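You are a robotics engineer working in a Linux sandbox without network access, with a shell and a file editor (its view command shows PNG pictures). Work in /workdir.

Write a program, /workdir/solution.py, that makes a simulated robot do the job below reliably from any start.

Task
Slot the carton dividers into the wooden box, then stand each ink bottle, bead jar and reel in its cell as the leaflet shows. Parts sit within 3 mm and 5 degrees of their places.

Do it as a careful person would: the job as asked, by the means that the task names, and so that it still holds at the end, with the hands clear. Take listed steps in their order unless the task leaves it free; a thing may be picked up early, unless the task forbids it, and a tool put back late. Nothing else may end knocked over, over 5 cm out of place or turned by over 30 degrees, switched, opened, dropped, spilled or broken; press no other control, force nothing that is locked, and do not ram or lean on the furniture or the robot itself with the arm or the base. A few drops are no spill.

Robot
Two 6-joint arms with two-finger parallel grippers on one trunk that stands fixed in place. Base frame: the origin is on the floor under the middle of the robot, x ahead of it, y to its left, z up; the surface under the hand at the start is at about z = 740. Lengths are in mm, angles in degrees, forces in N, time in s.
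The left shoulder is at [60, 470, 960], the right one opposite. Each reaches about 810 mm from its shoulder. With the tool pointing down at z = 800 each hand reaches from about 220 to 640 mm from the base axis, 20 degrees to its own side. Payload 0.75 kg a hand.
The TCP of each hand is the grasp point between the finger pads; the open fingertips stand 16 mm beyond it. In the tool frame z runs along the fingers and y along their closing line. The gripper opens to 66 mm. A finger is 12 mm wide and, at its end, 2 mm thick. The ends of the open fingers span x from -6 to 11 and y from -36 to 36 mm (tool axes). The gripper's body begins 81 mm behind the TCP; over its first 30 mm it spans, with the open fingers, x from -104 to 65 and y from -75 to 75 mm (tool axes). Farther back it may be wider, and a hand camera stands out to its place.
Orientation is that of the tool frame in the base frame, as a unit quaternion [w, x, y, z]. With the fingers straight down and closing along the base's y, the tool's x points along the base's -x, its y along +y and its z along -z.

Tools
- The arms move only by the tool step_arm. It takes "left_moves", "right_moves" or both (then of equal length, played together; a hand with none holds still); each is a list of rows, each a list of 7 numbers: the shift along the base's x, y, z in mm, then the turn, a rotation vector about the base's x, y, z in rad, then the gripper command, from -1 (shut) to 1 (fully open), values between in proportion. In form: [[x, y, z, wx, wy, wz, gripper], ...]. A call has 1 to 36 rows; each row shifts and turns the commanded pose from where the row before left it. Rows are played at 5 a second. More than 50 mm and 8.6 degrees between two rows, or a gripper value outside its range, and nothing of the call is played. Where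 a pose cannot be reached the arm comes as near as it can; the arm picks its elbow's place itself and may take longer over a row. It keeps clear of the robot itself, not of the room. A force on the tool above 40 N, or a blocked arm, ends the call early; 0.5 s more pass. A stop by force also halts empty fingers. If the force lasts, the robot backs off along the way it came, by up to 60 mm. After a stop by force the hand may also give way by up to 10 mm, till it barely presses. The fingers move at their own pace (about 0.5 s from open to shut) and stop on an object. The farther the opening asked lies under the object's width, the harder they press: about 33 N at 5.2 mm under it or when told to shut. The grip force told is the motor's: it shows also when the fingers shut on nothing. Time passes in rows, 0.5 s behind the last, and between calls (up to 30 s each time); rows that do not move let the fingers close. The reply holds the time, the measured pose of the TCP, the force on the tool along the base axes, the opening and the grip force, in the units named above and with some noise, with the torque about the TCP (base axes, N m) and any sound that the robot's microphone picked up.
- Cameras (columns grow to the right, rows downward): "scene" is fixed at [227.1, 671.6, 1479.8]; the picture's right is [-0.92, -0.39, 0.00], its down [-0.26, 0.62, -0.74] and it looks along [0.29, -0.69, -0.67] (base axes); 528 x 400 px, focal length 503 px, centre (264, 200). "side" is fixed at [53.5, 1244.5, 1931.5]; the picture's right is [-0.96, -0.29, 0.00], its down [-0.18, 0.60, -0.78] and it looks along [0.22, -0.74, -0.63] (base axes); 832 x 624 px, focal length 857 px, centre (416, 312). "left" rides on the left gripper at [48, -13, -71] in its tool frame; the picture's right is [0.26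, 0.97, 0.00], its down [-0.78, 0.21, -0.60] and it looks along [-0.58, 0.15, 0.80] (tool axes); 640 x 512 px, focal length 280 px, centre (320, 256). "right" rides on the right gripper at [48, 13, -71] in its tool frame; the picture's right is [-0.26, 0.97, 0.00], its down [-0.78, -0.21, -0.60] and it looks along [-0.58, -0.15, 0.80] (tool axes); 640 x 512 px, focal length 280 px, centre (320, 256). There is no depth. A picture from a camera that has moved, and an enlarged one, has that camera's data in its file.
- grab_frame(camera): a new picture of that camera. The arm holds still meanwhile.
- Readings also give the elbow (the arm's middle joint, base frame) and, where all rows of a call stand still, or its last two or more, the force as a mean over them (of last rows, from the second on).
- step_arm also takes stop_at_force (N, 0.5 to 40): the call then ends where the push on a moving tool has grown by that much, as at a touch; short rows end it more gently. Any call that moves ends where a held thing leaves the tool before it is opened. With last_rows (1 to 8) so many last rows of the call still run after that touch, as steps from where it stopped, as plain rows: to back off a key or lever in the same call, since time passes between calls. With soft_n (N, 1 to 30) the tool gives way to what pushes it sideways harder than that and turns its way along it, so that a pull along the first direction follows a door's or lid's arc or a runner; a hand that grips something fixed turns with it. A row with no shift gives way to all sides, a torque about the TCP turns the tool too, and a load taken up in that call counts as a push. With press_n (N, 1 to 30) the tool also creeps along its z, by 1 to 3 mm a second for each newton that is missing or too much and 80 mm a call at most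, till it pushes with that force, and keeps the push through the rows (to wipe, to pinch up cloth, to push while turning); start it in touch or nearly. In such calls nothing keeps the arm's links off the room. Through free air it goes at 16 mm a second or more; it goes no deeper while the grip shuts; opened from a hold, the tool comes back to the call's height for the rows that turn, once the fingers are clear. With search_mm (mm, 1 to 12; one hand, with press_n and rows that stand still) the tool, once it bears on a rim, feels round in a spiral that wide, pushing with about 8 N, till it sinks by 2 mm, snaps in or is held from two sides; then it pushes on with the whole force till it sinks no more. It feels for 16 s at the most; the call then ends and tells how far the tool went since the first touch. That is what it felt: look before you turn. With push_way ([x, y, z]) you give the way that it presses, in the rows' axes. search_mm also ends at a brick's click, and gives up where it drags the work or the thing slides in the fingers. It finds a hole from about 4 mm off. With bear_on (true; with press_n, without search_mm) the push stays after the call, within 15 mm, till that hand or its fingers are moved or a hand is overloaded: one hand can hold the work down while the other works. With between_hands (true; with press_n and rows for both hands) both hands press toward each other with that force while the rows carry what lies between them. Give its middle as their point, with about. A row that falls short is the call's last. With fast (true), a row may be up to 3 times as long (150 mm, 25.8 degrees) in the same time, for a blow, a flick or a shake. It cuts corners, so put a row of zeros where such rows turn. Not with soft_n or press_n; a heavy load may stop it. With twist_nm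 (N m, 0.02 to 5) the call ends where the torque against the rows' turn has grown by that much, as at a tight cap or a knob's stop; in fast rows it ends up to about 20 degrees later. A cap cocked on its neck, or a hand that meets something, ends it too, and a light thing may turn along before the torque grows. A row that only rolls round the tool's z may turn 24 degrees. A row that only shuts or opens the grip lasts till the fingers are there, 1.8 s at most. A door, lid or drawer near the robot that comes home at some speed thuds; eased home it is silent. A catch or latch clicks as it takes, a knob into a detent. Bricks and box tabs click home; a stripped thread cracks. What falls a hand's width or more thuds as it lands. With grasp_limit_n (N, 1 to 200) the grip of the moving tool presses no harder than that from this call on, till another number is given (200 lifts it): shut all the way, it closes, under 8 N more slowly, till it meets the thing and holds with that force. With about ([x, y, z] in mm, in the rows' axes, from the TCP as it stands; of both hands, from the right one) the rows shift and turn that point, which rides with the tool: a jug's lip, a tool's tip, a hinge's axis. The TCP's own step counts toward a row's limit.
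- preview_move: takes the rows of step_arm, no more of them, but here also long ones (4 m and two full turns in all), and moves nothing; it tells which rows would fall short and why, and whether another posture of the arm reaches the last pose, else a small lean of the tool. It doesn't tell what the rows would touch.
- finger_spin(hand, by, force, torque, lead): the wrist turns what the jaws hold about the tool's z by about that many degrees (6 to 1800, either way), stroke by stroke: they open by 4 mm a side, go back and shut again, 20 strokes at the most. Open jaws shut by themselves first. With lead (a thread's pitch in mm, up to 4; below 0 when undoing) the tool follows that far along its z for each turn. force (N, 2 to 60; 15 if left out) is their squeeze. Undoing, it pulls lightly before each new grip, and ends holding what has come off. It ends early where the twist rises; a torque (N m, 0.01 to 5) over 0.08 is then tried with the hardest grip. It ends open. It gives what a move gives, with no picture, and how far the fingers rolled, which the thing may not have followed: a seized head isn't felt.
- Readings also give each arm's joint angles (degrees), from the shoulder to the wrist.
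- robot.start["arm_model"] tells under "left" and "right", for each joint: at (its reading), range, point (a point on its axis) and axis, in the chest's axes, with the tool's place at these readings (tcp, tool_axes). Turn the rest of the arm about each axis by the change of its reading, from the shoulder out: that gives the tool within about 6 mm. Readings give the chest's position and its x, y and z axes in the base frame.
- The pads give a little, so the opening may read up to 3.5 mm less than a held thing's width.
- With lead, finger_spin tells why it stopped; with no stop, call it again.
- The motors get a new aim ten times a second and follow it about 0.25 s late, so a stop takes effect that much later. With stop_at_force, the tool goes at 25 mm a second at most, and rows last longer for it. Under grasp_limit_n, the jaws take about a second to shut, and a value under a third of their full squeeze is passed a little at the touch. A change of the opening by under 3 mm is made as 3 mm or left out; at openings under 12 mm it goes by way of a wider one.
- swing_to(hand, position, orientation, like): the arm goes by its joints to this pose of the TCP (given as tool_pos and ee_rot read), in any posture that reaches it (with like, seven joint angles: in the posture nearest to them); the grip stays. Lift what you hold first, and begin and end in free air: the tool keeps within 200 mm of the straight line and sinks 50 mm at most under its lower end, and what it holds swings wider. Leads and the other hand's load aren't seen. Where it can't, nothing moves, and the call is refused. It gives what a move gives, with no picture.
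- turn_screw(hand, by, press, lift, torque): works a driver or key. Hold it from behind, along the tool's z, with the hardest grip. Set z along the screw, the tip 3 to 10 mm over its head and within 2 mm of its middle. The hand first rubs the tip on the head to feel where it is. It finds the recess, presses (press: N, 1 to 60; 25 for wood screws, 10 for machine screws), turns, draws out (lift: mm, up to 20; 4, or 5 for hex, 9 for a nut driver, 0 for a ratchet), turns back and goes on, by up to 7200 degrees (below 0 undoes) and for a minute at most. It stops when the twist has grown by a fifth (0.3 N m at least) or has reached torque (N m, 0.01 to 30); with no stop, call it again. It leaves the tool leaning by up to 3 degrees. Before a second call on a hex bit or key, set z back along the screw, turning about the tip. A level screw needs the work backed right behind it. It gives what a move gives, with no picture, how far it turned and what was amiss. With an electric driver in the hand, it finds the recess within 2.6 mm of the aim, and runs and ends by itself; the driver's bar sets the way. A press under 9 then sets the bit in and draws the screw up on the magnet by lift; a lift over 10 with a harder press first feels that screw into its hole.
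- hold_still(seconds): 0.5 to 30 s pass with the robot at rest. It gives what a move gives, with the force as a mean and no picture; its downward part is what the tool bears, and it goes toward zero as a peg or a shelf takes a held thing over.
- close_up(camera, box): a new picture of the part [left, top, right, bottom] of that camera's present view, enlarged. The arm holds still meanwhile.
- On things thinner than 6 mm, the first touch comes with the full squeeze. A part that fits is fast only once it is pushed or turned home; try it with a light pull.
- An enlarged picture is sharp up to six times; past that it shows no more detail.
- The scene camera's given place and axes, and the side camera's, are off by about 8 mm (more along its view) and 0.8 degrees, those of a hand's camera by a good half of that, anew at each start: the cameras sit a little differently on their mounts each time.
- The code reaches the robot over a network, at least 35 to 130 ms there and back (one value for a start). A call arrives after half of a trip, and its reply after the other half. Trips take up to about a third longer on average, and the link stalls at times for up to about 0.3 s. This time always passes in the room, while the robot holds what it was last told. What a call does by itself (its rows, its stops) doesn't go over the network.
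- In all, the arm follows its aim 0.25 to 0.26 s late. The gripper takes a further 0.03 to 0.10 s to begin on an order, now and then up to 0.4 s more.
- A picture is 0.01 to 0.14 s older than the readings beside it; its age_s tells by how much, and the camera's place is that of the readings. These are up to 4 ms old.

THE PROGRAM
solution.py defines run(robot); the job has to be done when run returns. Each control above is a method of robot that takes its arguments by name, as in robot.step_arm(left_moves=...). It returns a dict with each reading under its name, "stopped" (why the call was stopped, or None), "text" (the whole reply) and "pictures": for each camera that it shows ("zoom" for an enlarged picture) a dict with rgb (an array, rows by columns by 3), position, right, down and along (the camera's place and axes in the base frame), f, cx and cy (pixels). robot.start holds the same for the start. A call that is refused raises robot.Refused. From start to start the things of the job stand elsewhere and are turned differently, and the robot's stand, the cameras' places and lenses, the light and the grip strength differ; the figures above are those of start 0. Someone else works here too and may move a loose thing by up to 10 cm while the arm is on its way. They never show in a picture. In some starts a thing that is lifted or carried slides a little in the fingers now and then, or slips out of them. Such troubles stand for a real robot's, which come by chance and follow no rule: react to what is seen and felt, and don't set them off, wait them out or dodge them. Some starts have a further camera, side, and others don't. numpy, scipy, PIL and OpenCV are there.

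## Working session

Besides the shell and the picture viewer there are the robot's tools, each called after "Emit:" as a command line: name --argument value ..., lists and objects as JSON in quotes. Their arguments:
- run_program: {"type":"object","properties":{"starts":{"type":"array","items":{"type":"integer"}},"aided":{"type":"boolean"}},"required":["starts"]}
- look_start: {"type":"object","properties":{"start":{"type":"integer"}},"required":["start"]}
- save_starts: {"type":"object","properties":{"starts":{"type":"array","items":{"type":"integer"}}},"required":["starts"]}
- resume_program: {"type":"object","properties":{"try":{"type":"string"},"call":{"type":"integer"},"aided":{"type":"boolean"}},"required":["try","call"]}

Start 0 reads:
t: 0.0
left_tool_pos: [260.8, 126.7, 1086.5]
left_ee_rot: [-0.005, 0.002, 1.0, 0.01]
left_ft_force: [1.2, 0.8, -0.3]
left_moment: [-0.03, 0.0, 0.0]
left_gripper_width: 65.9
left_finger_force: 0.0
left_joint angles: [59.7, 8.8, 0.0, 73.7, 0.0, 98.7, 59.4]
left_elbow: [113.1, 380.0, 1247.0]
right_tool_pos: [319.3, -152.0, 1041.1]
right_ee_rot: [-0.006, -0.002, 1.0, -0.008]
right_ft_force: [0.1, -0.3, -0.4]
right_moment: [0.01, 0.01, 0.03]
right_gripper_width: 65.9
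right_finger_force: 0.0
right_joint angles: [50.8, 10.7, 0.0, 79.8, 0.0, 90.6, 50.6]
right_elbow: [132.1, -381.0, 1244.2]
chest position: [0.1, 0.0, 960.0]
chest axes: [[1.0, 0.0, 0.0], [0.0, 1.0, 0.0], [0.0, 0.0, 1.0]]
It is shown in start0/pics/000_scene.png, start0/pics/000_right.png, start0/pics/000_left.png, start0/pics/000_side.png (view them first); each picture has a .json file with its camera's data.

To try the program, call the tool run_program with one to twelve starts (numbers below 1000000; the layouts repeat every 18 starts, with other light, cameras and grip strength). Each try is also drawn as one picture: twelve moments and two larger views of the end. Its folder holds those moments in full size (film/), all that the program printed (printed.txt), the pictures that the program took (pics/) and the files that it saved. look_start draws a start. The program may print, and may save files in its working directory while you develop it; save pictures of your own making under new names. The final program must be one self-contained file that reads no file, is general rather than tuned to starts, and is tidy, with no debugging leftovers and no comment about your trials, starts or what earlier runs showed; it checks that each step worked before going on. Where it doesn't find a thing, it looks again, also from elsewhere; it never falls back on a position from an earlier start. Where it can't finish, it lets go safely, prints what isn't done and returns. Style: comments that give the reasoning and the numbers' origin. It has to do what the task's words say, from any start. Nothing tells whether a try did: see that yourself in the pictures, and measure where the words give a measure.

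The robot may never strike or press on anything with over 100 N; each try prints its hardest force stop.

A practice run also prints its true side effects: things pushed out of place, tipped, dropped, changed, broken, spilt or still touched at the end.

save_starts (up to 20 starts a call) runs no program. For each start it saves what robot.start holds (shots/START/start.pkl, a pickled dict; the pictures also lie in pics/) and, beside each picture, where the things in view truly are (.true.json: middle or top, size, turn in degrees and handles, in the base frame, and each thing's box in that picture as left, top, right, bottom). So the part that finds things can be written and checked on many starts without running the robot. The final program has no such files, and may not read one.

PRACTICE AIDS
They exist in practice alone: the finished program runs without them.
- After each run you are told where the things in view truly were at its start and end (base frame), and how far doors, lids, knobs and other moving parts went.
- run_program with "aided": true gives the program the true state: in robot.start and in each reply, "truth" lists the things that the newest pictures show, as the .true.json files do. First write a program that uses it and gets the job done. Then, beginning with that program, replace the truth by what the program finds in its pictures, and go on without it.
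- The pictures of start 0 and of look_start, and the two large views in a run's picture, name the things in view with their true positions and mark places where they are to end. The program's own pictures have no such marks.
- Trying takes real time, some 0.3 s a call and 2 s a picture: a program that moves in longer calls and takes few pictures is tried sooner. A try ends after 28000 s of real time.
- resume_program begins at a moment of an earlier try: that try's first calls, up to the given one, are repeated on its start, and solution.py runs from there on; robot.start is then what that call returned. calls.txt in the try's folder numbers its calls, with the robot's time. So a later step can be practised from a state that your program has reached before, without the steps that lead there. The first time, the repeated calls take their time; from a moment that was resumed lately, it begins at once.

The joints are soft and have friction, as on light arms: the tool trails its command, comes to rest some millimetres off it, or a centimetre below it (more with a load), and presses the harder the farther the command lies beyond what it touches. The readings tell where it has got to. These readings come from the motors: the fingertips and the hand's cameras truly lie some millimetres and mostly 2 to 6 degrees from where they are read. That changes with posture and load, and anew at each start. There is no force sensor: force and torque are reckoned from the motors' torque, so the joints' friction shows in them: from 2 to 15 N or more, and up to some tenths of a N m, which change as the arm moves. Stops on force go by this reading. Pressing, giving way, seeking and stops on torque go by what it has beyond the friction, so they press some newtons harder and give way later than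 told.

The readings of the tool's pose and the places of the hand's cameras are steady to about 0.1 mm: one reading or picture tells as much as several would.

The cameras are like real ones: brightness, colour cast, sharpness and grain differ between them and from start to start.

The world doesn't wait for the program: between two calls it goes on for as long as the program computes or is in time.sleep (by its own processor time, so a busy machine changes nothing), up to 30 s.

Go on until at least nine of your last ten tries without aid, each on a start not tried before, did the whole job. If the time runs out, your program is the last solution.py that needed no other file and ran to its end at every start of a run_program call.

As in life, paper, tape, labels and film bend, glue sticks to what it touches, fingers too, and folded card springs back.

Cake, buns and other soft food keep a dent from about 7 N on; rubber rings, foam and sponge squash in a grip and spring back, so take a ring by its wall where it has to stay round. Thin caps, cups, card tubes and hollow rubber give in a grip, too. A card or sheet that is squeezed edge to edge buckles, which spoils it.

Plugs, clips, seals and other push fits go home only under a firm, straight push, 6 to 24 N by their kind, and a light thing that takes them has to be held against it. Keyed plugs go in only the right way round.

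```bash
cd /workdir; ls -laR . | head -50; cat start0/pics/*.json; nproc; free -g; python3 -c "import cv2, scipy, numpy; print(cv2.__version__, scipy.__version__, numpy.__version__)"
```

```text
.:
total 16
drwxr-xr-x  4 agent agent 4096 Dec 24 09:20 .
drwxr-xr-x 22 root  root  4096 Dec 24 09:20 ..
drwxr-xr-x  2 agent agent 4096 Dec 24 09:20 pics
drwxr-xr-x  3 agent agent 4096 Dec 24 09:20 start0

./pics:
total 8
drwxr-xr-x 2 agent agent 4096 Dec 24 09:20 .
drwxr-xr-x 4 agent agent 4096 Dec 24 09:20 ..

./start0:
total 12
drwxr-xr-x 3 agent agent 4096 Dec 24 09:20 .
drwxr-xr-x 4 agent agent 4096 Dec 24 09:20 ..
drwxr-xr-x 2 agent agent 4096 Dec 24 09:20 pics

./start0/pics:
total 1964
drwxr-xr-x 2 agent agent   4096 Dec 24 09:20 .
drwxr-xr-x 3 agent agent   4096 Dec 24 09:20 ..
-rw-r--r-- 1 agent agent    196 Jan  1  1970 000_left.json
-rw-r--r-- 1 agent agent 410300 Jan  1  1970 000_left.png
-rw-r--r-- 1 agent agent    197 Jan  1  1970 000_right.json
-rw-r--r-- 1 agent agent 435799 Jan  1  1970 000_right.png
-rw-r--r-- 1 agent agent    197 Jan  1  1970 000_scene.json
-rw-r--r-- 1 agent agent 306519 Jan  1  1970 000_scene.png
-rw-r--r-- 1 agent agent    196 Jan  1  1970 000_side.json
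-rw-r--r-- 1 agent agent 824301 Jan  1  1970 000_side.png
{"position": [213.6, 111.7, 1158.2], "right": [-0.2506, 0.9679, 0.0222], "down": [0.7836, 0.1893, 0.5918], "along": [0.5685, 0.1657, -0.8058], "f": 279.8, "cx": 320.0, "cy": 256.0, "age_s": 0.024}{"position": [273.5, -138.2, 1111.9], "right": [0.2539, 0.967, -0.0166], "down": [0.7836, -0.1957, 0.5896], "along": [0.567, -0.1627, -0.8075], "f": 279.8, "cx": 320.0, "cy": 256.0, "age_s": 0.037}{"position": [227.1, 671.6, 1479.8], "right": [-0.9224, -0.3861, 0.0], "down": [-0.2578, 0.6158, -0.7446], "along": [0.2875, -0.6868, -0.6675], "f": 503.1, "cx": 264.0, "cy": 200.0, "age_s": 0.089}{"position": [53.5, 1244.5, 1931.5], "right": [-0.9573, -0.2891, 0.0], "down": [-0.1827, 0.6048, -0.7751], "along": [0.2241, -0.742, -0.6318], "f": 857.2, "cx": 416.0, "cy": 312.0, "age_s": 0.058}2
               total        used        free      shared  buff/cache   available
Mem:               3           0           3           0           0           3
Swap:              0           0           0
4.12.0 1.16.1 2.3.5
```

View /workdir/start0/pics/000_scene.png

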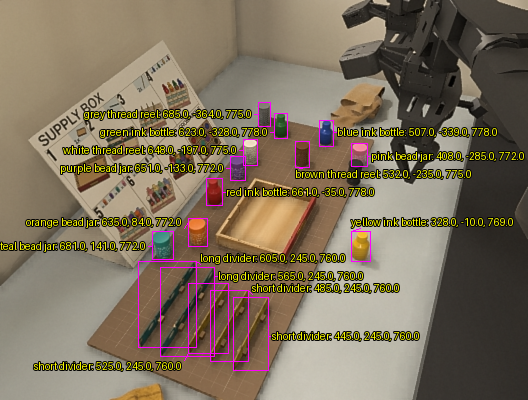

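View /workdir/start0/pics/000_right.png

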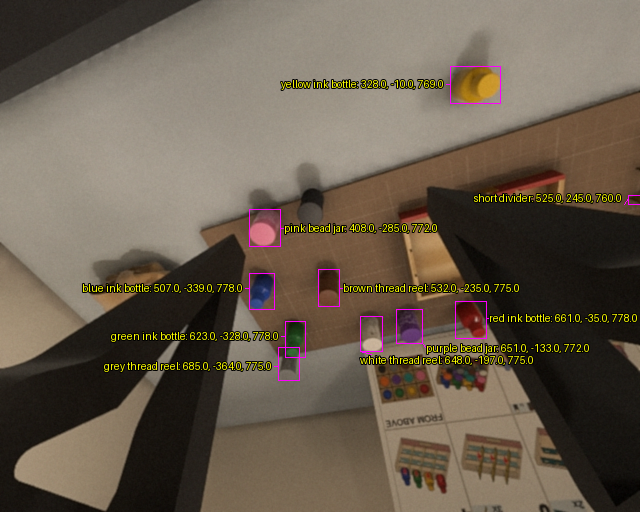

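View /workdir/start0/pics/000_left.png

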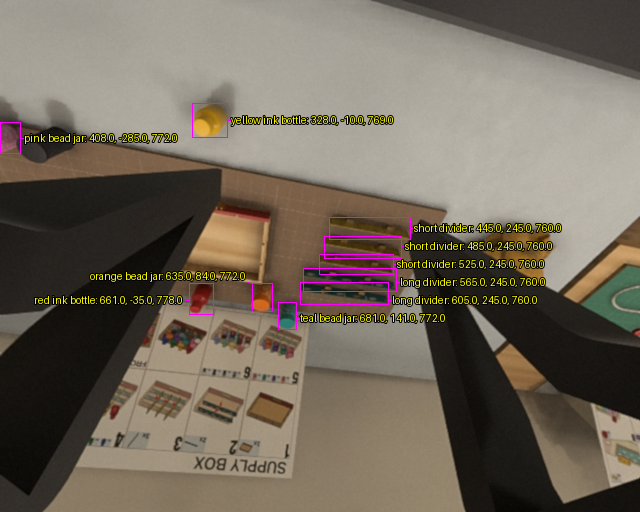

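View /workdir/start0/pics/000_side.png

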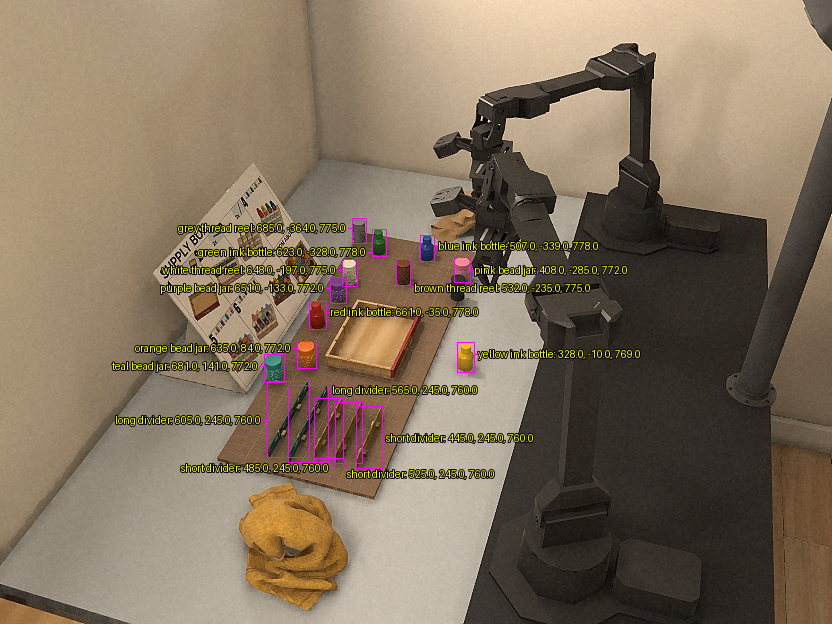

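Emit:
save_starts --starts '[0,1,2,3,4,5,6,7,8,9,10,11,12,13,14,15,16,17,18,19]'

```text
shots/0: start.pkl, pics/000_scene.true.json, pics/000_right.true.json, pics/000_left.true.json, pics/000_side.true.json
shots/1: start.pkl, pics/000_scene.true.json, pics/000_right.true.json, pics/000_left.true.json, pics/000_side.true.json
shots/2: start.pkl, pics/000_scene.true.json, pics/000_right.true.json, pics/000_left.true.json, pics/000_side.true.json
shots/3: start.pkl, pics/000_scene.true.json, pics/000_right.true.json, pics/000_left.true.json, pics/000_side.true.json
shots/4: start.pkl, pics/000_scene.true.json, pics/000_right.true.json, pics/000_left.true.json, pics/000_side.true.json
shots/5: start.pkl, pics/000_scene.true.json, pics/000_right.true.json, pics/000_left.true.json, pics/000_side.true.json
shots/6: start.pkl, pics/000_scene.true.json, pics/000_right.true.json, pics/000_left.true.json, pics/000_side.true.json
shots/7: start.pkl, pics/000_scene.true.json, pics/000_right.true.json, pics/000_left.true.json, pics/000_side.true.json
shots/8: start.pkl, pics/000_scene.true.json, pics/000_right.true.json, pics/000_left.true.json, pics/000_side.true.json
shots/9: start.pkl, pics/000_scene.true.json, pics/000_right.true.json, pics/000_left.true.json, pics/000_side.true.json
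shots/10: start.pkl, pics/000_scene.true.json, pics/000_right.true.json, pics/000_left.true.json, pics/000_side.true.json
shots/11: start.pkl, pics/000_scene.true.json, pics/000_right.true.json, pics/000_left.true.json, pics/000_side.true.json
shots/12: start.pkl, pics/000_scene.true.json, pics/000_right.true.json, pics/000_left.true.json, pics/000_side.true.json
shots/13: start.pkl, pics/000_scene.true.json, pics/000_right.true.json, pics/000_left.true.json, pics/000_side.true.json
shots/14: start.pkl, pics/000_scene.true.json, pics/000_right.true.json, pics/000_left.true.json, pics/000_side.true.json
shots/15: start.pkl, pics/000_scene.true.json, pics/000_right.true.json, pics/000_left.true.json, pics/000_side.true.json
shots/16: start.pkl, pics/000_scene.true.json, pics/000_right.true.json, pics/000_left.true.json, pics/000_side.true.json
shots/17: start.pkl, pics/000_scene.true.json, pics/000_right.true.json, pics/000_left.true.json, pics/000_side.true.json
shots/18: start.pkl, pics/000_scene.true.json, pics/000_right.true.json, pics/000_left.true.json, pics/000_side.true.json
shots/19: start.pkl, pics/000_scene.true.json, pics/000_right.true.json, pics/000_left.true.json, pics/000_side.true.json
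```

Emit:
look_start --start 1

```text
t: 0.0
left_tool_pos: [267.8, 110.0, 1068.8]
left_ee_rot: [-0.005, 0.003, 1.0, 0.009]
left_ft_force: [-0.1, -0.3, -0.1]
left_moment: [0.0, 0.01, 0.02]
left_gripper_width: 66.0
left_finger_force: 0.0
left_joint angles: [60.0, 12.1, 0.0, 72.6, 0.1, 96.5, 59.6]
left_elbow: [120.8, 365.1, 1240.8]
right_tool_pos: [326.9, -134.6, 1009.4]
right_ee_rot: [-0.005, -0.002, 1.0, -0.008]
right_ft_force: [1.0, 0.2, 0.1]
right_moment: [0.03, 0.04, 0.0]
right_gripper_width: 66.0
right_finger_force: 0.1
right_joint angles: [51.6, 14.7, 0.0, 80.3, -0.1, 86.1, 51.3]
right_elbow: [143.1, -364.8, 1235.1]
chest position: [0.1, -0.0, 960.0]
chest axes: [[1.0, 0.0, 0.0], [0.0, 1.0, 0.0], [0.0, 0.0, 1.0]]
pictures: runs/002_start1/pics/000_scene.png, runs/002_start1/pics/000_right.png, runs/002_start1/pics/000_left.png, runs/002_start1/pics/000_side.png
```

```bash
cd /workdir; ls shots/0 shots/0/pics; cat shots/0/pics/000_side.true.json; echo; cat shots/0/pics/000_left.true.json; python3 -c "
import pickle
d=pickle.load(open('shots/0/start.pkl','rb'))
for k,v in d.items():
    if k=='pictures':
        for c,p in v.items(): print(c,{a:(b.shape if hasattr(b,'shape') and a=='rgb' else b) for a,b in p.items()})
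    else: print(k,repr(v))
"
```

```text
shots/0:
pics
start.pkl

shots/0/pics:
000_left.json
000_left.png
000_left.true.json
000_right.json
000_right.png
000_right.true.json
000_scene.json
000_scene.png
000_scene.true.json
000_side.json
000_side.png
000_side.true.json
{"time_s": 0.0, "things": [{"name": "long divider", "centre": [565.0, 245.0, 760.0], "size": [183.0, 2.0, 22.0], "yaw": -90.0, "tilt": 0, "foot_top_z": [749.0, 771.0], "box": [288, 385, 328, 462]}, {"name": "long divider", "centre": [605.0, 245.0, 760.0], "size": [183.0, 2.0, 22.0], "yaw": -90.0, "tilt": 0, "foot_top_z": [749.0, 771.0], "box": [267, 381, 309, 457]}, {"name": "short divider", "centre": [445.0, 245.0, 760.0], "size": [138.0, 2.0, 22.0], "yaw": -90.0, "tilt": 0, "foot_top_z": [749.0, 771.0], "box": [356, 406, 382, 468]}, {"name": "short divider", "centre": [485.0, 245.0, 760.0], "size": [138.0, 2.0, 22.0], "yaw": -90.0, "tilt": 0, "foot_top_z": [749.0, 771.0], "box": [335, 402, 362, 463]}, {"name": "short divider", "centre": [525.0, 245.0, 760.0], "size": [138.0, 2.0, 22.0], "yaw": -90.0, "tilt": 0, "foot_top_z": [749.0, 771.0], "box": [314, 398, 343, 458]}, {"name": "red ink bottle", "centre": [661.0, -35.0, 778.0], "size": [33.0, 33.0, 58.0], "yaw": 47.0, "tilt": 0, "foot_top_z": [749.0, 807.0], "box": [309, 301, 326, 329]}, {"name": "yellow ink bottle", "centre": [328.0, -10.0, 769.0], "size": [33.0, 33.0, 58.0], "yaw": 44.0, "tilt": 0, "foot_top_z": [740.0, 798.0], "box": [457, 342, 474, 372]}, {"name": "green ink bottle", "centre": [623.0, -328.0, 778.0], "size": [33.0, 33.0, 58.0], "yaw": 136.0, "tilt": 0, "foot_top_z": [749.0, 807.0], "box": [372, 229, 386, 256]}, {"name": "blue ink bottle", "centre": [507.0, -339.0, 778.0], "size": [33.0, 33.0, 58.0], "yaw": 79.0, "tilt": 0, "foot_top_z":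 [749.0, 807.0], "box": [420, 235, 434, 261]}, {"name": "pink bead jar", "centre": [408.0, -285.0, 772.0], "size": [34.0, 34.0, 47.0], "yaw": 169.0, "tilt": 0, "foot_top_z": [749.0, 796.0], "box": [454, 257, 470, 282]}, {"name": "teal bead jar", "centre": [681.0, 141.0, 772.0], "size": [34.0, 34.0, 47.0], "yaw": -166.0, "tilt": 0, "foot_top_z": [749.0, 796.0], "box": [264, 354, 284, 382]}, {"name": "purple bead jar", "centre": [651.0, -133.0, 772.0], "size": [34.0, 34.0, 47.0], "yaw": 159.0, "tilt": 0, "foot_top_z": [749.0, 796.0], "box": [330, 277, 346, 303]}, {"name": "orange bead jar", "centre": [635.0, 84.0, 772.0], "size": [34.0, 34.0, 47.0], "yaw": 15.0, "tilt": 0, "foot_top_z": [749.0, 796.0], "box": [297, 341, 316, 368]}, {"name": "white thread reel", "centre": [648.0, -197.0, 775.0], "size": [32.0, 32.0, 52.0], "yaw": 157.0, "tilt": 0, "foot_top_z": [749.0, 801.0], "box": [342, 259, 357, 286]}, {"name": "brown thread reel", "centre": [532.0, -235.0, 775.0], "size": [32.0, 32.0, 52.0], "yaw": 127.0, "tilt": 0, "foot_top_z": [749.0, 801.0], "box": [396, 259, 410, 285]}, {"name": "grey thread reel", "centre": [685.0, -364.0, 775.0], "size": [32.0, 32.0, 52.0], "yaw": -20.0, "tilt": 0, "foot_top_z": [749.0, 801.0], "box": [352, 218, 366, 243]}]}
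{"time_s": 0.0, "things": [{"name": "long divider", "centre": [565.0, 245.0, 760.0], "size": [183.0, 2.0, 22.0], "yaw": -90.0, "tilt": 0, "foot_top_z": [749.0, 771.0], "box": [303, 268, 396, 291]}, {"name": "long divider", "centre": [605.0, 245.0, 760.0], "size": [183.0, 2.0, 22.0], "yaw": -90.0, "tilt": 0, "foot_top_z": [749.0, 771.0], "box": [300, 282, 388, 304]}, {"name": "short divider", "centre": [445.0, 245.0, 760.0], "size": [138.0, 2.0, 22.0], "yaw": -90.0, "tilt": 0, "foot_top_z": [749.0, 771.0], "box": [329, 217, 410, 239]}, {"name": "short divider", "centre": [485.0, 245.0, 760.0], "size": [138.0, 2.0, 22.0], "yaw": -90.0, "tilt": 0, "foot_top_z": [749.0, 771.0], "box": [324, 236, 401, 258]}, {"name": "short divider", "centre": [525.0, 245.0, 760.0], "size": [138.0, 2.0, 22.0], "yaw": -90.0, "tilt": 0, "foot_top_z": [749.0, 771.0], "box": [319, 254, 393, 274]}, {"name": "red ink bottle", "centre": [661.0, -35.0, 778.0], "size": [33.0, 33.0, 58.0], "yaw": 47.0, "tilt": 0, "foot_top_z": [749.0, 807.0], "box": [189, 283, 213, 314]}, {"name": "yellow ink bottle", "centre": [328.0, -10.0, 769.0], "size": [33.0, 33.0, 58.0], "yaw": 44.0, "tilt": 0, "foot_top_z": [740.0, 798.0], "box": [192, 103, 227, 137]}, {"name": "green ink bottle", "centre": [623.0, -328.0, 778.0], "size": [33.0, 33.0, 58.0], "yaw": 136.0, "tilt": 0, "foot_top_z": [749.0, 807.0]}, {"name": "blue ink bottle", "centre": [507.0, -339.0, 778.0], "size": [33.0, 33.0, 58.0], "yaw": 79.0, "tilt": 0, "foot_top_z": [749.0, 807.0]}, {"name": "pink bead jar", "centre": [408.0, -285.0, 772.0], "size": [34.0, 34.0, 47.0], "yaw": 169.0, "tilt": 0, "foot_top_z": [749.0, 796.0], "box": [0, 122, 20, 153]}, {"name": "teal bead jar", "centre": [681.0, 141.0, 772.0], "size": [34.0, 34.0, 47.0], "yaw": -166.0, "tilt":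 0, "foot_top_z": [749.0, 796.0], "box": [278, 302, 296, 329]}, {"name": "purple bead jar", "centre": [651.0, -133.0, 772.0], "size": [34.0, 34.0, 47.0], "yaw": 159.0, "tilt": 0, "foot_top_z": [749.0, 796.0]}, {"name": "orange bead jar", "centre": [635.0, 84.0, 772.0], "size": [34.0, 34.0, 47.0], "yaw": 15.0, "tilt": 0, "foot_top_z": [749.0, 796.0], "box": [252, 283, 272, 311]}, {"name": "white thread reel", "centre": [648.0, -197.0, 775.0], "size": [32.0, 32.0, 52.0], "yaw": 157.0, "tilt": 0, "foot_top_z": [749.0, 801.0]}, {"name": "brown thread reel", "centre": [532.0, -235.0, 775.0], "size": [32.0, 32.0, 52.0], "yaw": 127.0, "tilt": 0, "foot_top_z": [749.0, 801.0]}, {"name": "grey thread reel", "centre": [685.0, -364.0, 775.0], "size": [32.0, 32.0, 52.0], "yaw": -20.0, "tilt": 0, "foot_top_z": [749.0, 801.0]}]}stopped None
text 't: 0.0\nleft_tool_pos: [260.8, 126.7, 1086.5]\nleft_ee_rot: [-0.005, 0.002, 1.0, 0.01]\nleft_ft_force: [1.2, 0.8, -0.3]\nleft_moment: [-0.03, 0.0, 0.0]\nleft_gripper_width: 65.9\nleft_finger_force: 0.0\nleft_joint angles: [59.7, 8.8, 0.0, 73.7, 0.0, 98.7, 59.4]\nleft_elbow: [113.1, 380.0, 1247.0]\nright_tool_pos: [319.3, -152.0, 1041.1]\nright_ee_rot: [-0.006, -0.002, 1.0, -0.008]\nright_ft_force: [0.1, -0.3, -0.4]\nright_moment: [0.01, 0.01, 0.03]\nright_gripper_width: 65.9\nright_finger_force: 0.0\nright_joint angles: [50.8, 10.7, 0.0, 79.8, 0.0, 90.6, 50.6]\nright_elbow: [132.1, -381.0, 1244.2]\nchest position: [0.1, 0.0, 960.0]\nchest axes: [[1.0, 0.0, 0.0], [0.0, 1.0, 0.0], [0.0, 0.0, 1.0]]'
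t 0.0
left_tool_pos [260.8, 126.7, 1086.5]
left_ee_rot [-0.005, 0.002, 1.0, 0.01]
left_ft_force [1.2, 0.8, -0.3]
left_moment [-0.03, 0.0, 0.0]
left_gripper_width 65.9
left_finger_force 0.0
left_joint angles [59.7, 8.8, 0.0, 73.7, 0.0, 98.7, 59.4]
left_elbow [113.1, 380.0, 1247.0]
right_tool_pos [319.3, -152.0, 1041.1]
right_ee_rot [-0.006, -0.002, 1.0, -0.008]
right_ft_force [0.1, -0.3, -0.4]
right_moment [0.01, 0.01, 0.03]
right_gripper_width 65.9
right_finger_force 0.0
right_joint angles [50.8, 10.7, 0.0, 79.8, 0.0, 90.6, 50.6]
right_elbow [132.1, -381.0, 1244.2]
chest position [0.1, 0.0, 960.0]
chest axes [[1.0, 0.0, 0.0], [0.0, 1.0, 0.0], [0.0, 0.0, 1.0]]
scene {'position': array([ 227.1,  671.6, 1479.8]), 'right': array([-0.9224, -0.3861,  0.    ]), 'down': array([-0.2578,  0.6158, -0.7446]), 'along': array([ 0.2875, -0.6868, -0.6675]), 'f': 503.1, 'cx': 264.0, 'cy': 200.0, 'age_s': 0.089, 'rgb': (400, 528, 3)}
right {'position': array([ 273.5, -138.2, 1111.9]), 'right': array([ 0.2539,  0.967 , -0.0166]), 'down': array([ 0.7836, -0.1957,  0.5896]), 'along': array([ 0.567 , -0.1627, -0.8075]), 'f': 279.8, 'cx': 320.0, 'cy': 256.0, 'age_s': 0.037, 'rgb': (512, 640, 3)}
left {'position': array([ 213.6,  111.7, 1158.2]), 'right': array([-0.2506,  0.9679,  0.0222]), 'down': array([0.7836, 0.1893, 0.5918]), 'along': array([ 0.5685,  0.1657, -0.8058]), 'f': 279.8, 'cx': 320.0, 'cy': 256.0, 'age_s': 0.024, 'rgb': (512, 640, 3)}
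side {'position': array([  53.5, 1244.5, 1931.5]), 'right': array([-0.9573, -0.2891,  0.    ]), 'down': array([-0.1827,  0.6048, -0.7751]), 'along': array([ 0.2241, -0.742 , -0.6318]), 'f': 857.2, 'cx': 416.0, 'cy': 312.0, 'age_s': 0.058, 'rgb': (624, 832, 3)}
arm_model {'left': {'at': [59.67, 8.81, 0.0, 73.73, 0.03, 98.7, 59.4], 'range': [[-175.0, 175.0], [-104.0, 70.0], [0.0, 0.0], [2.0, 178.0], [-175.0, 175.0], [-105.0, 126.0], [-175.0, 175.0]], 'point': [[60.0, 470.0, -48.0], [60.0, 470.0, 0.0], [60.0, 470.0, 0.0], [112.9, 379.5, 287.3], [213.0, 208.4, 313.3], [263.1, 122.8, 326.3], [261.9, 124.7, 221.6]], 'axis': [[0.0, 0.0, -1.0], [0.8632, 0.5049, 0.0], [0.0, 0.0, 0.0], [0.8632, 0.5049, 0.0], [-0.5007, 0.8559, -0.1298], [0.8632, 0.5049, -0.0005], [0.0113, -0.0184, 0.9998]], 'slides': [False, False, False, False, False, False, False], 'tcp': [260.9, 126.5, 126.6], 'tool_axes': [[-0.9999, 0.0039, 0.0106], [0.0041, 0.9998, 0.0184], [-0.0105, 0.0184, -0.9998]]}, 'right': {'at': [50.81, 10.73, 0.0, 79.79, 0.02, 90.62, 50.56], 'range': [[-175.0, 175.0], [-104.0, 70.0], [0.0, 0.0], [2.0, 178.0], [-175.0, 175.0], [-105.0, 126.0], [-175.0, 175.0]], 'point': [[60.0, -470.0, -48.1], [60.0, -470.0, 0.0], [60.0, -470.0, 0.0], [132.3, -381.4, 283.7], [258.7, -226.4, 281.9], [321.8, -148.9, 280.9], [320.5, -150.5, 176.2]], 'axis': [[0.0, 0.0, 1.0], [-0.775, 0.632, 0.0], [0.0, 0.0, 0.0], [-0.775, 0.632, 0.0], [0.6319, 0.775, -0.0091], [-0.775, 0.632, 0.0004], [-0.0129, -0.0152, -0.9998]], 'slides': [False, False, False, False, False, False, False], 'tcp': [319.3, -151.9, 81.2], 'tool_axes': [[-0.9999, -0.0034, 0.0122], [-0.0036, 0.9999, -0.0152], [-0.0121, -0.0152, -0.9998]]}}
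```

View /workdir/runs/002_start1/pics/000_side.png

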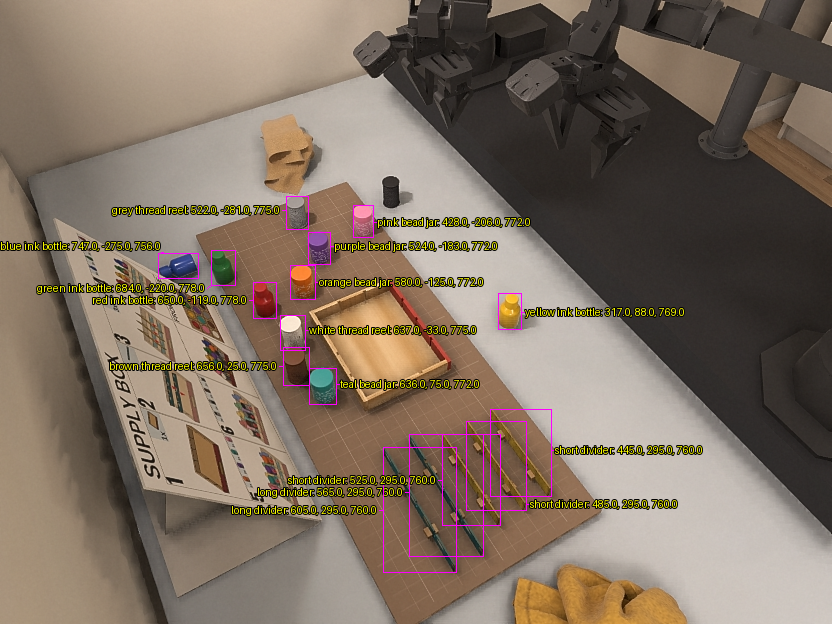

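```bash
cd /workdir; cat > survey.py <<'E'
import json,glob,pickle,sys
for s in map(int,sys.argv[1:]):
    th={}
    for f in glob.glob(f'shots/{s}/pics/*.true.json'):
        for t in json.load(open(f))['things']:
            th[(t['name'],tuple(t['centre']))]=t
    d=pickle.load(open(f'shots/{s}/start.pkl','rb'))
    print('==',s,list(d['pictures']),d['left_tool_pos'],d['right_tool_pos'],d['chest position'],d['chest axes'], d['arm_model']['left']['point'][1], d['arm_model']['right']['point'][1])
    for c in d['pictures']: print('   ',c,d['pictures'][c]['position'],d['pictures'][c]['f'],d['pictures'][c]['rgb'].shape)
    for k,t in sorted(th.items()):
        print('  ',t['name'],t['centre'],t['size'],t['yaw'],t['tilt'],t['foot_top_z'],{a:b for a,b in t.items() if a not in('name','centre','size','yaw','tilt','foot_top_z','box')} or '')
E
python3 survey.py 0 1 2 3 4 5
```

```text
== 0 ['scene', 'right', 'left', 'side'] [260.8, 126.7, 1086.5] [319.3, -152.0, 1041.1] [0.1, 0.0, 960.0] [[1.0, 0.0, 0.0], [0.0, 1.0, 0.0], [0.0, 0.0, 1.0]] [60.0, 470.0, 0.0] [60.0, -470.0, 0.0]
    scene [ 227.1  671.6 1479.8] 503.1 (400, 528, 3)
    right [ 273.5 -138.2 1111.9] 279.8 (512, 640, 3)
    left [ 213.6  111.7 1158.2] 279.8 (512, 640, 3)
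    side [  53.5 1244.5 1931.5] 857.2 (624, 832, 3)
   blue ink bottle [507.0, -339.0, 778.0] [33.0, 33.0, 58.0] 79.0 0 [749.0, 807.0] 
   brown thread reel [532.0, -235.0, 775.0] [32.0, 32.0, 52.0] 127.0 0 [749.0, 801.0] 
   green ink bottle [623.0, -328.0, 778.0] [33.0, 33.0, 58.0] 136.0 0 [749.0, 807.0] 
   grey thread reel [685.0, -364.0, 775.0] [32.0, 32.0, 52.0] -20.0 0 [749.0, 801.0] 
   long divider [565.0, 245.0, 760.0] [183.0, 2.0, 22.0] -90.0 0 [749.0, 771.0] 
   long divider [605.0, 245.0, 760.0] [183.0, 2.0, 22.0] -90.0 0 [749.0, 771.0] 
   orange bead jar [635.0, 84.0, 772.0] [34.0, 34.0, 47.0] 15.0 0 [749.0, 796.0] 
   pink bead jar [408.0, -285.0, 772.0] [34.0, 34.0, 47.0] 169.0 0 [749.0, 796.0] 
   purple bead jar [651.0, -133.0, 772.0] [34.0, 34.0, 47.0] 159.0 0 [749.0, 796.0] 
   red ink bottle [661.0, -35.0, 778.0] [33.0, 33.0, 58.0] 47.0 0 [749.0, 807.0] 
   short divider [445.0, 245.0, 760.0] [138.0, 2.0, 22.0] -90.0 0 [749.0, 771.0] 
   short divider [485.0, 245.0, 760.0] [138.0, 2.0, 22.0] -90.0 0 [749.0, 771.0] 
   short divider [525.0, 245.0, 760.0] [138.0, 2.0, 22.0] -90.0 0 [749.0, 771.0] 
   teal bead jar [681.0, 141.0, 772.0] [34.0, 34.0, 47.0] -166.0 0 [749.0, 796.0] 
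   white thread reel [648.0, -197.0, 775.0] [32.0, 32.0, 52.0] 157.0 0 [749.0, 801.0] 
   yellow ink bottle [328.0, -10.0, 769.0] [33.0, 33.0, 58.0] 44.0 0 [740.0, 798.0] 
== 1 ['scene', 'right', 'left', 'side'] [267.8, 110.0, 1068.8] [326.9, -134.6, 1009.4] [0.1, -0.0, 960.0] [[1.0, 0.0, 0.0], [0.0, 1.0, 0.0], [0.0, 0.0, 1.0]] [60.0, 470.0, 0.0] [60.0, -470.0, 0.0]
    scene [ 210.2 -443.  1663. ] 456.6 (400, 528, 3)
    right [ 280.5 -122.1 1079.2] 279.8 (512, 640, 3)
    left [ 219.8   96.  1140.5] 279.8 (512, 640, 3)
    side [ 785.7  602.9 1590.1] 674.3 (624, 832, 3)
   blue ink bottle [747.0, -275.0, 756.0] [33.0, 33.0, 58.0] 89.0 91 [733.0, 779.0] 
   brown thread reel [656.0, 25.0, 775.0] [32.0, 32.0, 52.0] -101.0 0 [749.0, 801.0] 
   green ink bottle [684.0, -220.0, 778.0] [33.0, 33.0, 58.0] 99.0 0 [749.0, 807.0] 
   grey thread reel [522.0, -281.0, 775.0] [32.0, 32.0, 52.0] 74.0 0 [749.0, 801.0] 
   long divider [565.0, 295.0, 760.0] [183.0, 2.0, 22.0] -90.0 0 [749.0, 771.0] 
   long divider [605.0, 295.0, 760.0] [183.0, 2.0, 22.0] -90.0 0 [749.0, 771.0] 
   orange bead jar [580.0, -125.0, 772.0] [34.0, 34.0, 47.0] -90.0 0 [749.0, 796.0] 
   pink bead jar [428.0, -206.0, 772.0] [34.0, 34.0, 47.0] 17.0 0 [749.0, 796.0] 
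   purple bead jar [524.0, -183.0, 772.0] [34.0, 34.0, 47.0] 24.0 0 [749.0, 796.0] 
   red ink bottle [650.0, -119.0, 778.0] [33.0, 33.0, 58.0] -6.0 0 [749.0, 807.0] 
   short divider [445.0, 295.0, 760.0] [138.0, 2.0, 22.0] -90.0 0 [749.0, 771.0] 
   short divider [485.0, 295.0, 760.0] [138.0, 2.0, 22.0] -90.0 0 [749.0, 771.0] 
   short divider [525.0, 295.0, 760.0] [138.0, 2.0, 22.0] -90.0 0 [749.0, 771.0] 
   teal bead jar [636.0, 75.0, 772.0] [34.0, 34.0, 47.0] 101.0 0 [749.0, 796.0] 
   white thread reel [637.0, -33.0, 775.0] [32.0, 32.0, 52.0] -70.0 0 [749.0, 801.0] 
   yellow ink bottle [317.0, 88.0, 769.0] [33.0, 33.0, 58.0] 128.0 0 [740.0, 798.0] 
== 2 ['scene', 'right', 'left', 'side'] [377.5, 244.5, 997.1] [269.0, -105.2, 1068.8] [0.0, 0.0, 960.0] [[1.0, 0.0, 0.0], [0.0, 1.0, 0.0], [0.0, 0.0, 1.0]] [60.0, 470.0, 0.0] [60.0, -470.0, 0.0]
    scene [ 288.8 -512.7 1628.2] 443.8 (400, 528, 3)
    right [ 222.   -90.  1139.1] 279.8 (512, 640, 3)
    left [ 331.8  230.9 1069.4] 279.8 (512, 640, 3)
    side [ 218.2  519.6 1655.7] 695.4 (624, 832, 3)
   blue ink bottle [610.0, -225.0, 778.0] [33.0, 33.0, 58.0] -92.0 0 [749.0, 807.0] 
   brown thread reel [670.0, 34.0, 775.0] [32.0, 32.0, 52.0] 131.0 0 [749.0, 801.0] 
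   green ink bottle [625.0, -333.0, 756.0] [33.0, 33.0, 58.0] -180.0 91 [737.0, 775.0] 
   grey thread reel [539.0, -262.0, 775.0] [32.0, 32.0, 52.0] 33.0 0 [749.0, 801.0] 
   long divider [565.0, 345.0, 760.0] [183.0, 2.0, 22.0] -90.0 0 [749.0, 771.0] 
   long divider [605.0, 345.0, 760.0] [183.0, 2.0, 22.0] -90.0 0 [749.0, 771.0] 
   orange bead jar [631.0, 216.0, 772.0] [34.0, 34.0, 47.0] -155.0 0 [749.0, 796.0] 
   pink bead jar [466.0, -279.0, 772.0] [34.0, 34.0, 47.0] 48.0 0 [749.0, 796.0] 
   purple bead jar [631.0, 108.0, 772.0] [34.0, 34.0, 47.0] 16.0 0 [749.0, 796.0] 
   red ink bottle [669.0, -140.0, 778.0] [33.0, 33.0, 58.0] -46.0 0 [749.0, 807.0] 
   short divider [445.0, 345.0, 760.0] [138.0, 2.0, 22.0] -90.0 0 [749.0, 771.0] 
   short divider [485.0, 345.0, 760.0] [138.0, 2.0, 22.0] -90.0 0 [749.0, 771.0] 
   short divider [525.0, 345.0, 760.0] [138.0, 2.0, 22.0] -90.0 0 [749.0, 771.0] 
   teal bead jar [500.0, -118.0, 772.0] [34.0, 34.0, 47.0] -18.0 0 [749.0, 796.0] 
   white thread reel [556.0, -61.0, 775.0] [32.0, 32.0, 52.0] 87.0 0 [749.0, 801.0] 
   yellow ink bottle [340.0, -92.0, 756.0] [33.0, 33.0, 58.0] 87.0 91 [737.0, 775.0] 
== 3 ['scene', 'right', 'left', 'side'] [320.7, 150.2, 1056.7] [412.1, -256.3, 984.3] [-0.0, -0.1, 960.1] [[1.0, 0.0, 0.0], [0.0, 1.0, 0.0], [0.0, 0.0, 1.0]] [60.0, 470.0, 0.0] [60.0, -470.0, 0.0]
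    scene [ 103.3  387.1 1651. ] 511.4 (400, 528, 3)
    right [ 364.5 -244.2 1055.1] 279.8 (512, 640, 3)
    left [ 272.8  137.  1128.5] 279.8 (512, 640, 3)
    side [ 742.   437.5 1618.7] 593.3 (624, 832, 3)
   blue ink bottle [509.0, -365.0, 778.0] [33.0, 33.0, 58.0] -109.0 0 [749.0, 807.0] 
   brown thread reel [510.0, -175.0, 775.0] [32.0, 32.0, 52.0] -90.0 0 [749.0, 801.0] 
   green ink bottle [569.0, -440.0, 756.0] [33.0, 33.0, 58.0] -180.0 91 [733.0, 779.0] 
   grey thread reel [654.0, -366.0, 775.0] [32.0, 32.0, 52.0] 155.0 0 [749.0, 801.0] 
   long divider [565.0, 245.0, 760.0] [183.0, 2.0, 22.0] -90.0 0 [749.0, 771.0] 
   long divider [605.0, 245.0, 760.0] [183.0, 2.0, 22.0] -90.0 0 [749.0, 771.0] 
   orange bead jar [658.0, 116.0, 772.0] [34.0, 34.0, 47.0] 60.0 0 [749.0, 796.0] 
   pink bead jar [343.0, -285.0, 757.0] [34.0, 34.0, 47.0] 92.0 89 [737.0, 776.0] 
   purple bead jar [510.0, -237.0, 772.0] [34.0, 34.0, 47.0] -90.0 0 [749.0, 796.0] 
   red ink bottle [634.0, -244.0, 778.0] [33.0, 33.0, 58.0] -15.0 0 [749.0, 807.0] 
   short divider [445.0, 245.0, 760.0] [138.0, 2.0, 22.0] -90.0 0 [749.0, 771.0] 
   short divider [485.0, 245.0, 760.0] [138.0, 2.0, 22.0] -90.0 0 [749.0, 771.0] 
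   short divider [525.0, 245.0, 760.0] [138.0, 2.0, 22.0] -90.0 0 [749.0, 771.0] 
   teal bead jar [672.0, -145.0, 772.0] [34.0, 34.0, 47.0] 135.0 0 [749.0, 796.0] 
   white thread reel [659.0, -78.0, 775.0] [32.0, 32.0, 52.0] 58.0 0 [749.0, 801.0] 
   yellow ink bottle [351.0, -138.0, 756.0] [33.0, 33.0, 58.0] 87.0 91 [733.0, 779.0] 
== 4 ['scene', 'right', 'left', 'side'] [284.1, 54.3, 1046.6] [359.8, -212.3, 1050.1] [0.3, -0.0, 960.1] [[1.0, 0.0004, 0.0], [-0.0004, 1.0, 0.0], [0.0, 0.0, 1.0]] [60.0, 470.0, 0.0] [60.0, -470.0, 0.0]
    scene [ 130.5  737.8 1867.7] 549.5 (400, 528, 3)
    right [ 313.9 -197.6 1120.5] 279.8 (512, 640, 3)
    left [ 237.4   39.5 1118.3] 279.8 (512, 640, 3)
    side [ 775.4  776.2 1867.7] 857.2 (624, 832, 3)
   blue ink bottle [604.0, -272.0, 778.0] [33.0, 33.0, 58.0] -47.0 0 [749.0, 807.0] 
   brown thread reel [546.0, -183.0, 775.0] [32.0, 32.0, 52.0] 92.0 0 [749.0, 801.0] 
   green ink bottle [739.0, -353.0, 756.0] [33.0, 33.0, 58.0] -89.0 91 [732.0, 780.0] 
   grey thread reel [530.0, -360.0, 775.0] [32.0, 32.0, 52.0] -162.0 0 [749.0, 801.0] 
   long divider [565.0, 245.0, 760.0] [183.0, 2.0, 22.0] -90.0 0 [749.0, 771.0] 
   long divider [605.0, 245.0, 760.0] [183.0, 2.0, 22.0] -90.0 0 [749.0, 771.0] 
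   orange bead jar [673.0, -176.0, 772.0] [34.0, 34.0, 47.0] -121.0 0 [749.0, 796.0] 
   pink bead jar [480.0, -291.0, 772.0] [34.0, 34.0, 47.0] 178.0 0 [749.0, 796.0] 
   purple bead jar [510.0, -237.0, 772.0] [34.0, 34.0, 47.0] -90.0 0 [749.0, 796.0] 
   red ink bottle [633.0, -76.0, 778.0] [33.0, 33.0, 58.0] 160.0 0 [749.0, 807.0] 
   short divider [445.0, 245.0, 760.0] [138.0, 2.0, 22.0] -90.0 0 [749.0, 771.0] 
   short divider [485.0, 245.0, 760.0] [138.0, 2.0, 22.0] -90.0 0 [749.0, 771.0] 
   short divider [525.0, 245.0, 760.0] [138.0, 2.0, 22.0] -90.0 0 [749.0, 771.0] 
   teal bead jar [647.0, 46.0, 772.0] [34.0, 34.0, 47.0] 143.0 0 [749.0, 796.0] 
   white thread reel [662.0, -242.0, 775.0] [32.0, 32.0, 52.0] -122.0 0 [749.0, 801.0] 
   yellow ink bottle [292.0, -79.0, 769.0] [33.0, 33.0, 58.0] -37.0 0 [740.0, 798.0] 
== 5 ['scene', 'right', 'left', 'side'] [343.6, 79.3, 1010.5] [367.7, -338.1, 1043.5] [-0.1, -0.1, 960.1] [[1.0, 0.0, 0.0], [0.0, 1.0, 0.0], [0.0, 0.0, 1.0]] [60.0, 470.0, 0.0] [60.0, -470.0, 0.0]
    scene [ 660.3  534.3 1547.5] 386.1 (400, 528, 3)
    right [ 320.2 -325.6 1114.4] 279.8 (512, 640, 3)
    left [ 296.    66.  1082.2] 279.8 (512, 640, 3)
    side [ -76.1 1011.4 2058.9] 857.2 (624, 832, 3)
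   blue ink bottle [652.0, -437.0, 778.0] [33.0, 33.0, 58.0] 125.0 0 [749.0, 807.0] 
   brown thread reel [667.0, -272.0, 775.0] [32.0, 32.0, 52.0] 85.0 0 [749.0, 801.0] 
   green ink bottle [714.0, -330.0, 769.0] [33.0, 33.0, 58.0] -138.0 0 [740.0, 798.0] 
   grey thread reel [642.0, -345.0, 775.0] [32.0, 32.0, 52.0] 48.0 0 [749.0, 801.0] 
   long divider [565.0, 195.0, 760.0] [183.0, 2.0, 22.0] -90.0 0 [749.0, 771.0] 
   long divider [605.0, 195.0, 760.0] [183.0, 2.0, 22.0] -90.0 0 [749.0, 771.0] 
   orange bead jar [582.0, -240.0, 772.0] [34.0, 34.0, 47.0] 58.0 0 [749.0, 796.0] 
   pink bead jar [377.0, -413.0, 763.0] [34.0, 34.0, 47.0] -154.0 0 [740.0, 787.0] 
   purple bead jar [505.0, -272.0, 772.0] [34.0, 34.0, 47.0] 125.0 0 [749.0, 796.0] 
   red ink bottle [672.0, -198.0, 778.0] [33.0, 33.0, 58.0] -2.0 0 [749.0, 807.0] 
   short divider [445.0, 195.0, 760.0] [138.0, 2.0, 22.0] -90.0 0 [749.0, 771.0] 
   short divider [485.0, 195.0, 760.0] [138.0, 2.0, 22.0] -90.0 0 [749.0, 771.0] 
   short divider [525.0, 195.0, 760.0] [138.0, 2.0, 22.0] -90.0 0 [749.0, 771.0] 
   teal bead jar [636.0, 62.0, 772.0] [34.0, 34.0, 47.0] -140.0 0 [749.0, 796.0] 
   white thread reel [672.0, -117.0, 775.0] [32.0, 32.0, 52.0] -5.0 0 [749.0, 801.0] 
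   yellow ink bottle [401.0, -193.0, 778.0] [33.0, 33.0, 58.0] 80.0 0 [749.0, 807.0] 
```

```bash
cd /workdir; python3 -c "
from PIL import Image
import numpy as np
for g in range(2):
    W=Image.new('RGB',(528*3,400*3))
    for i in range(9):
        s=g*9+i
        W.paste(Image.open(f'shots/{s}/pics/000_scene.png').resize((528,400)),(i%3*528,i//3*400))
    W.save(f'pics/scenes{g}.png')
"
```

```text
(no output)
```

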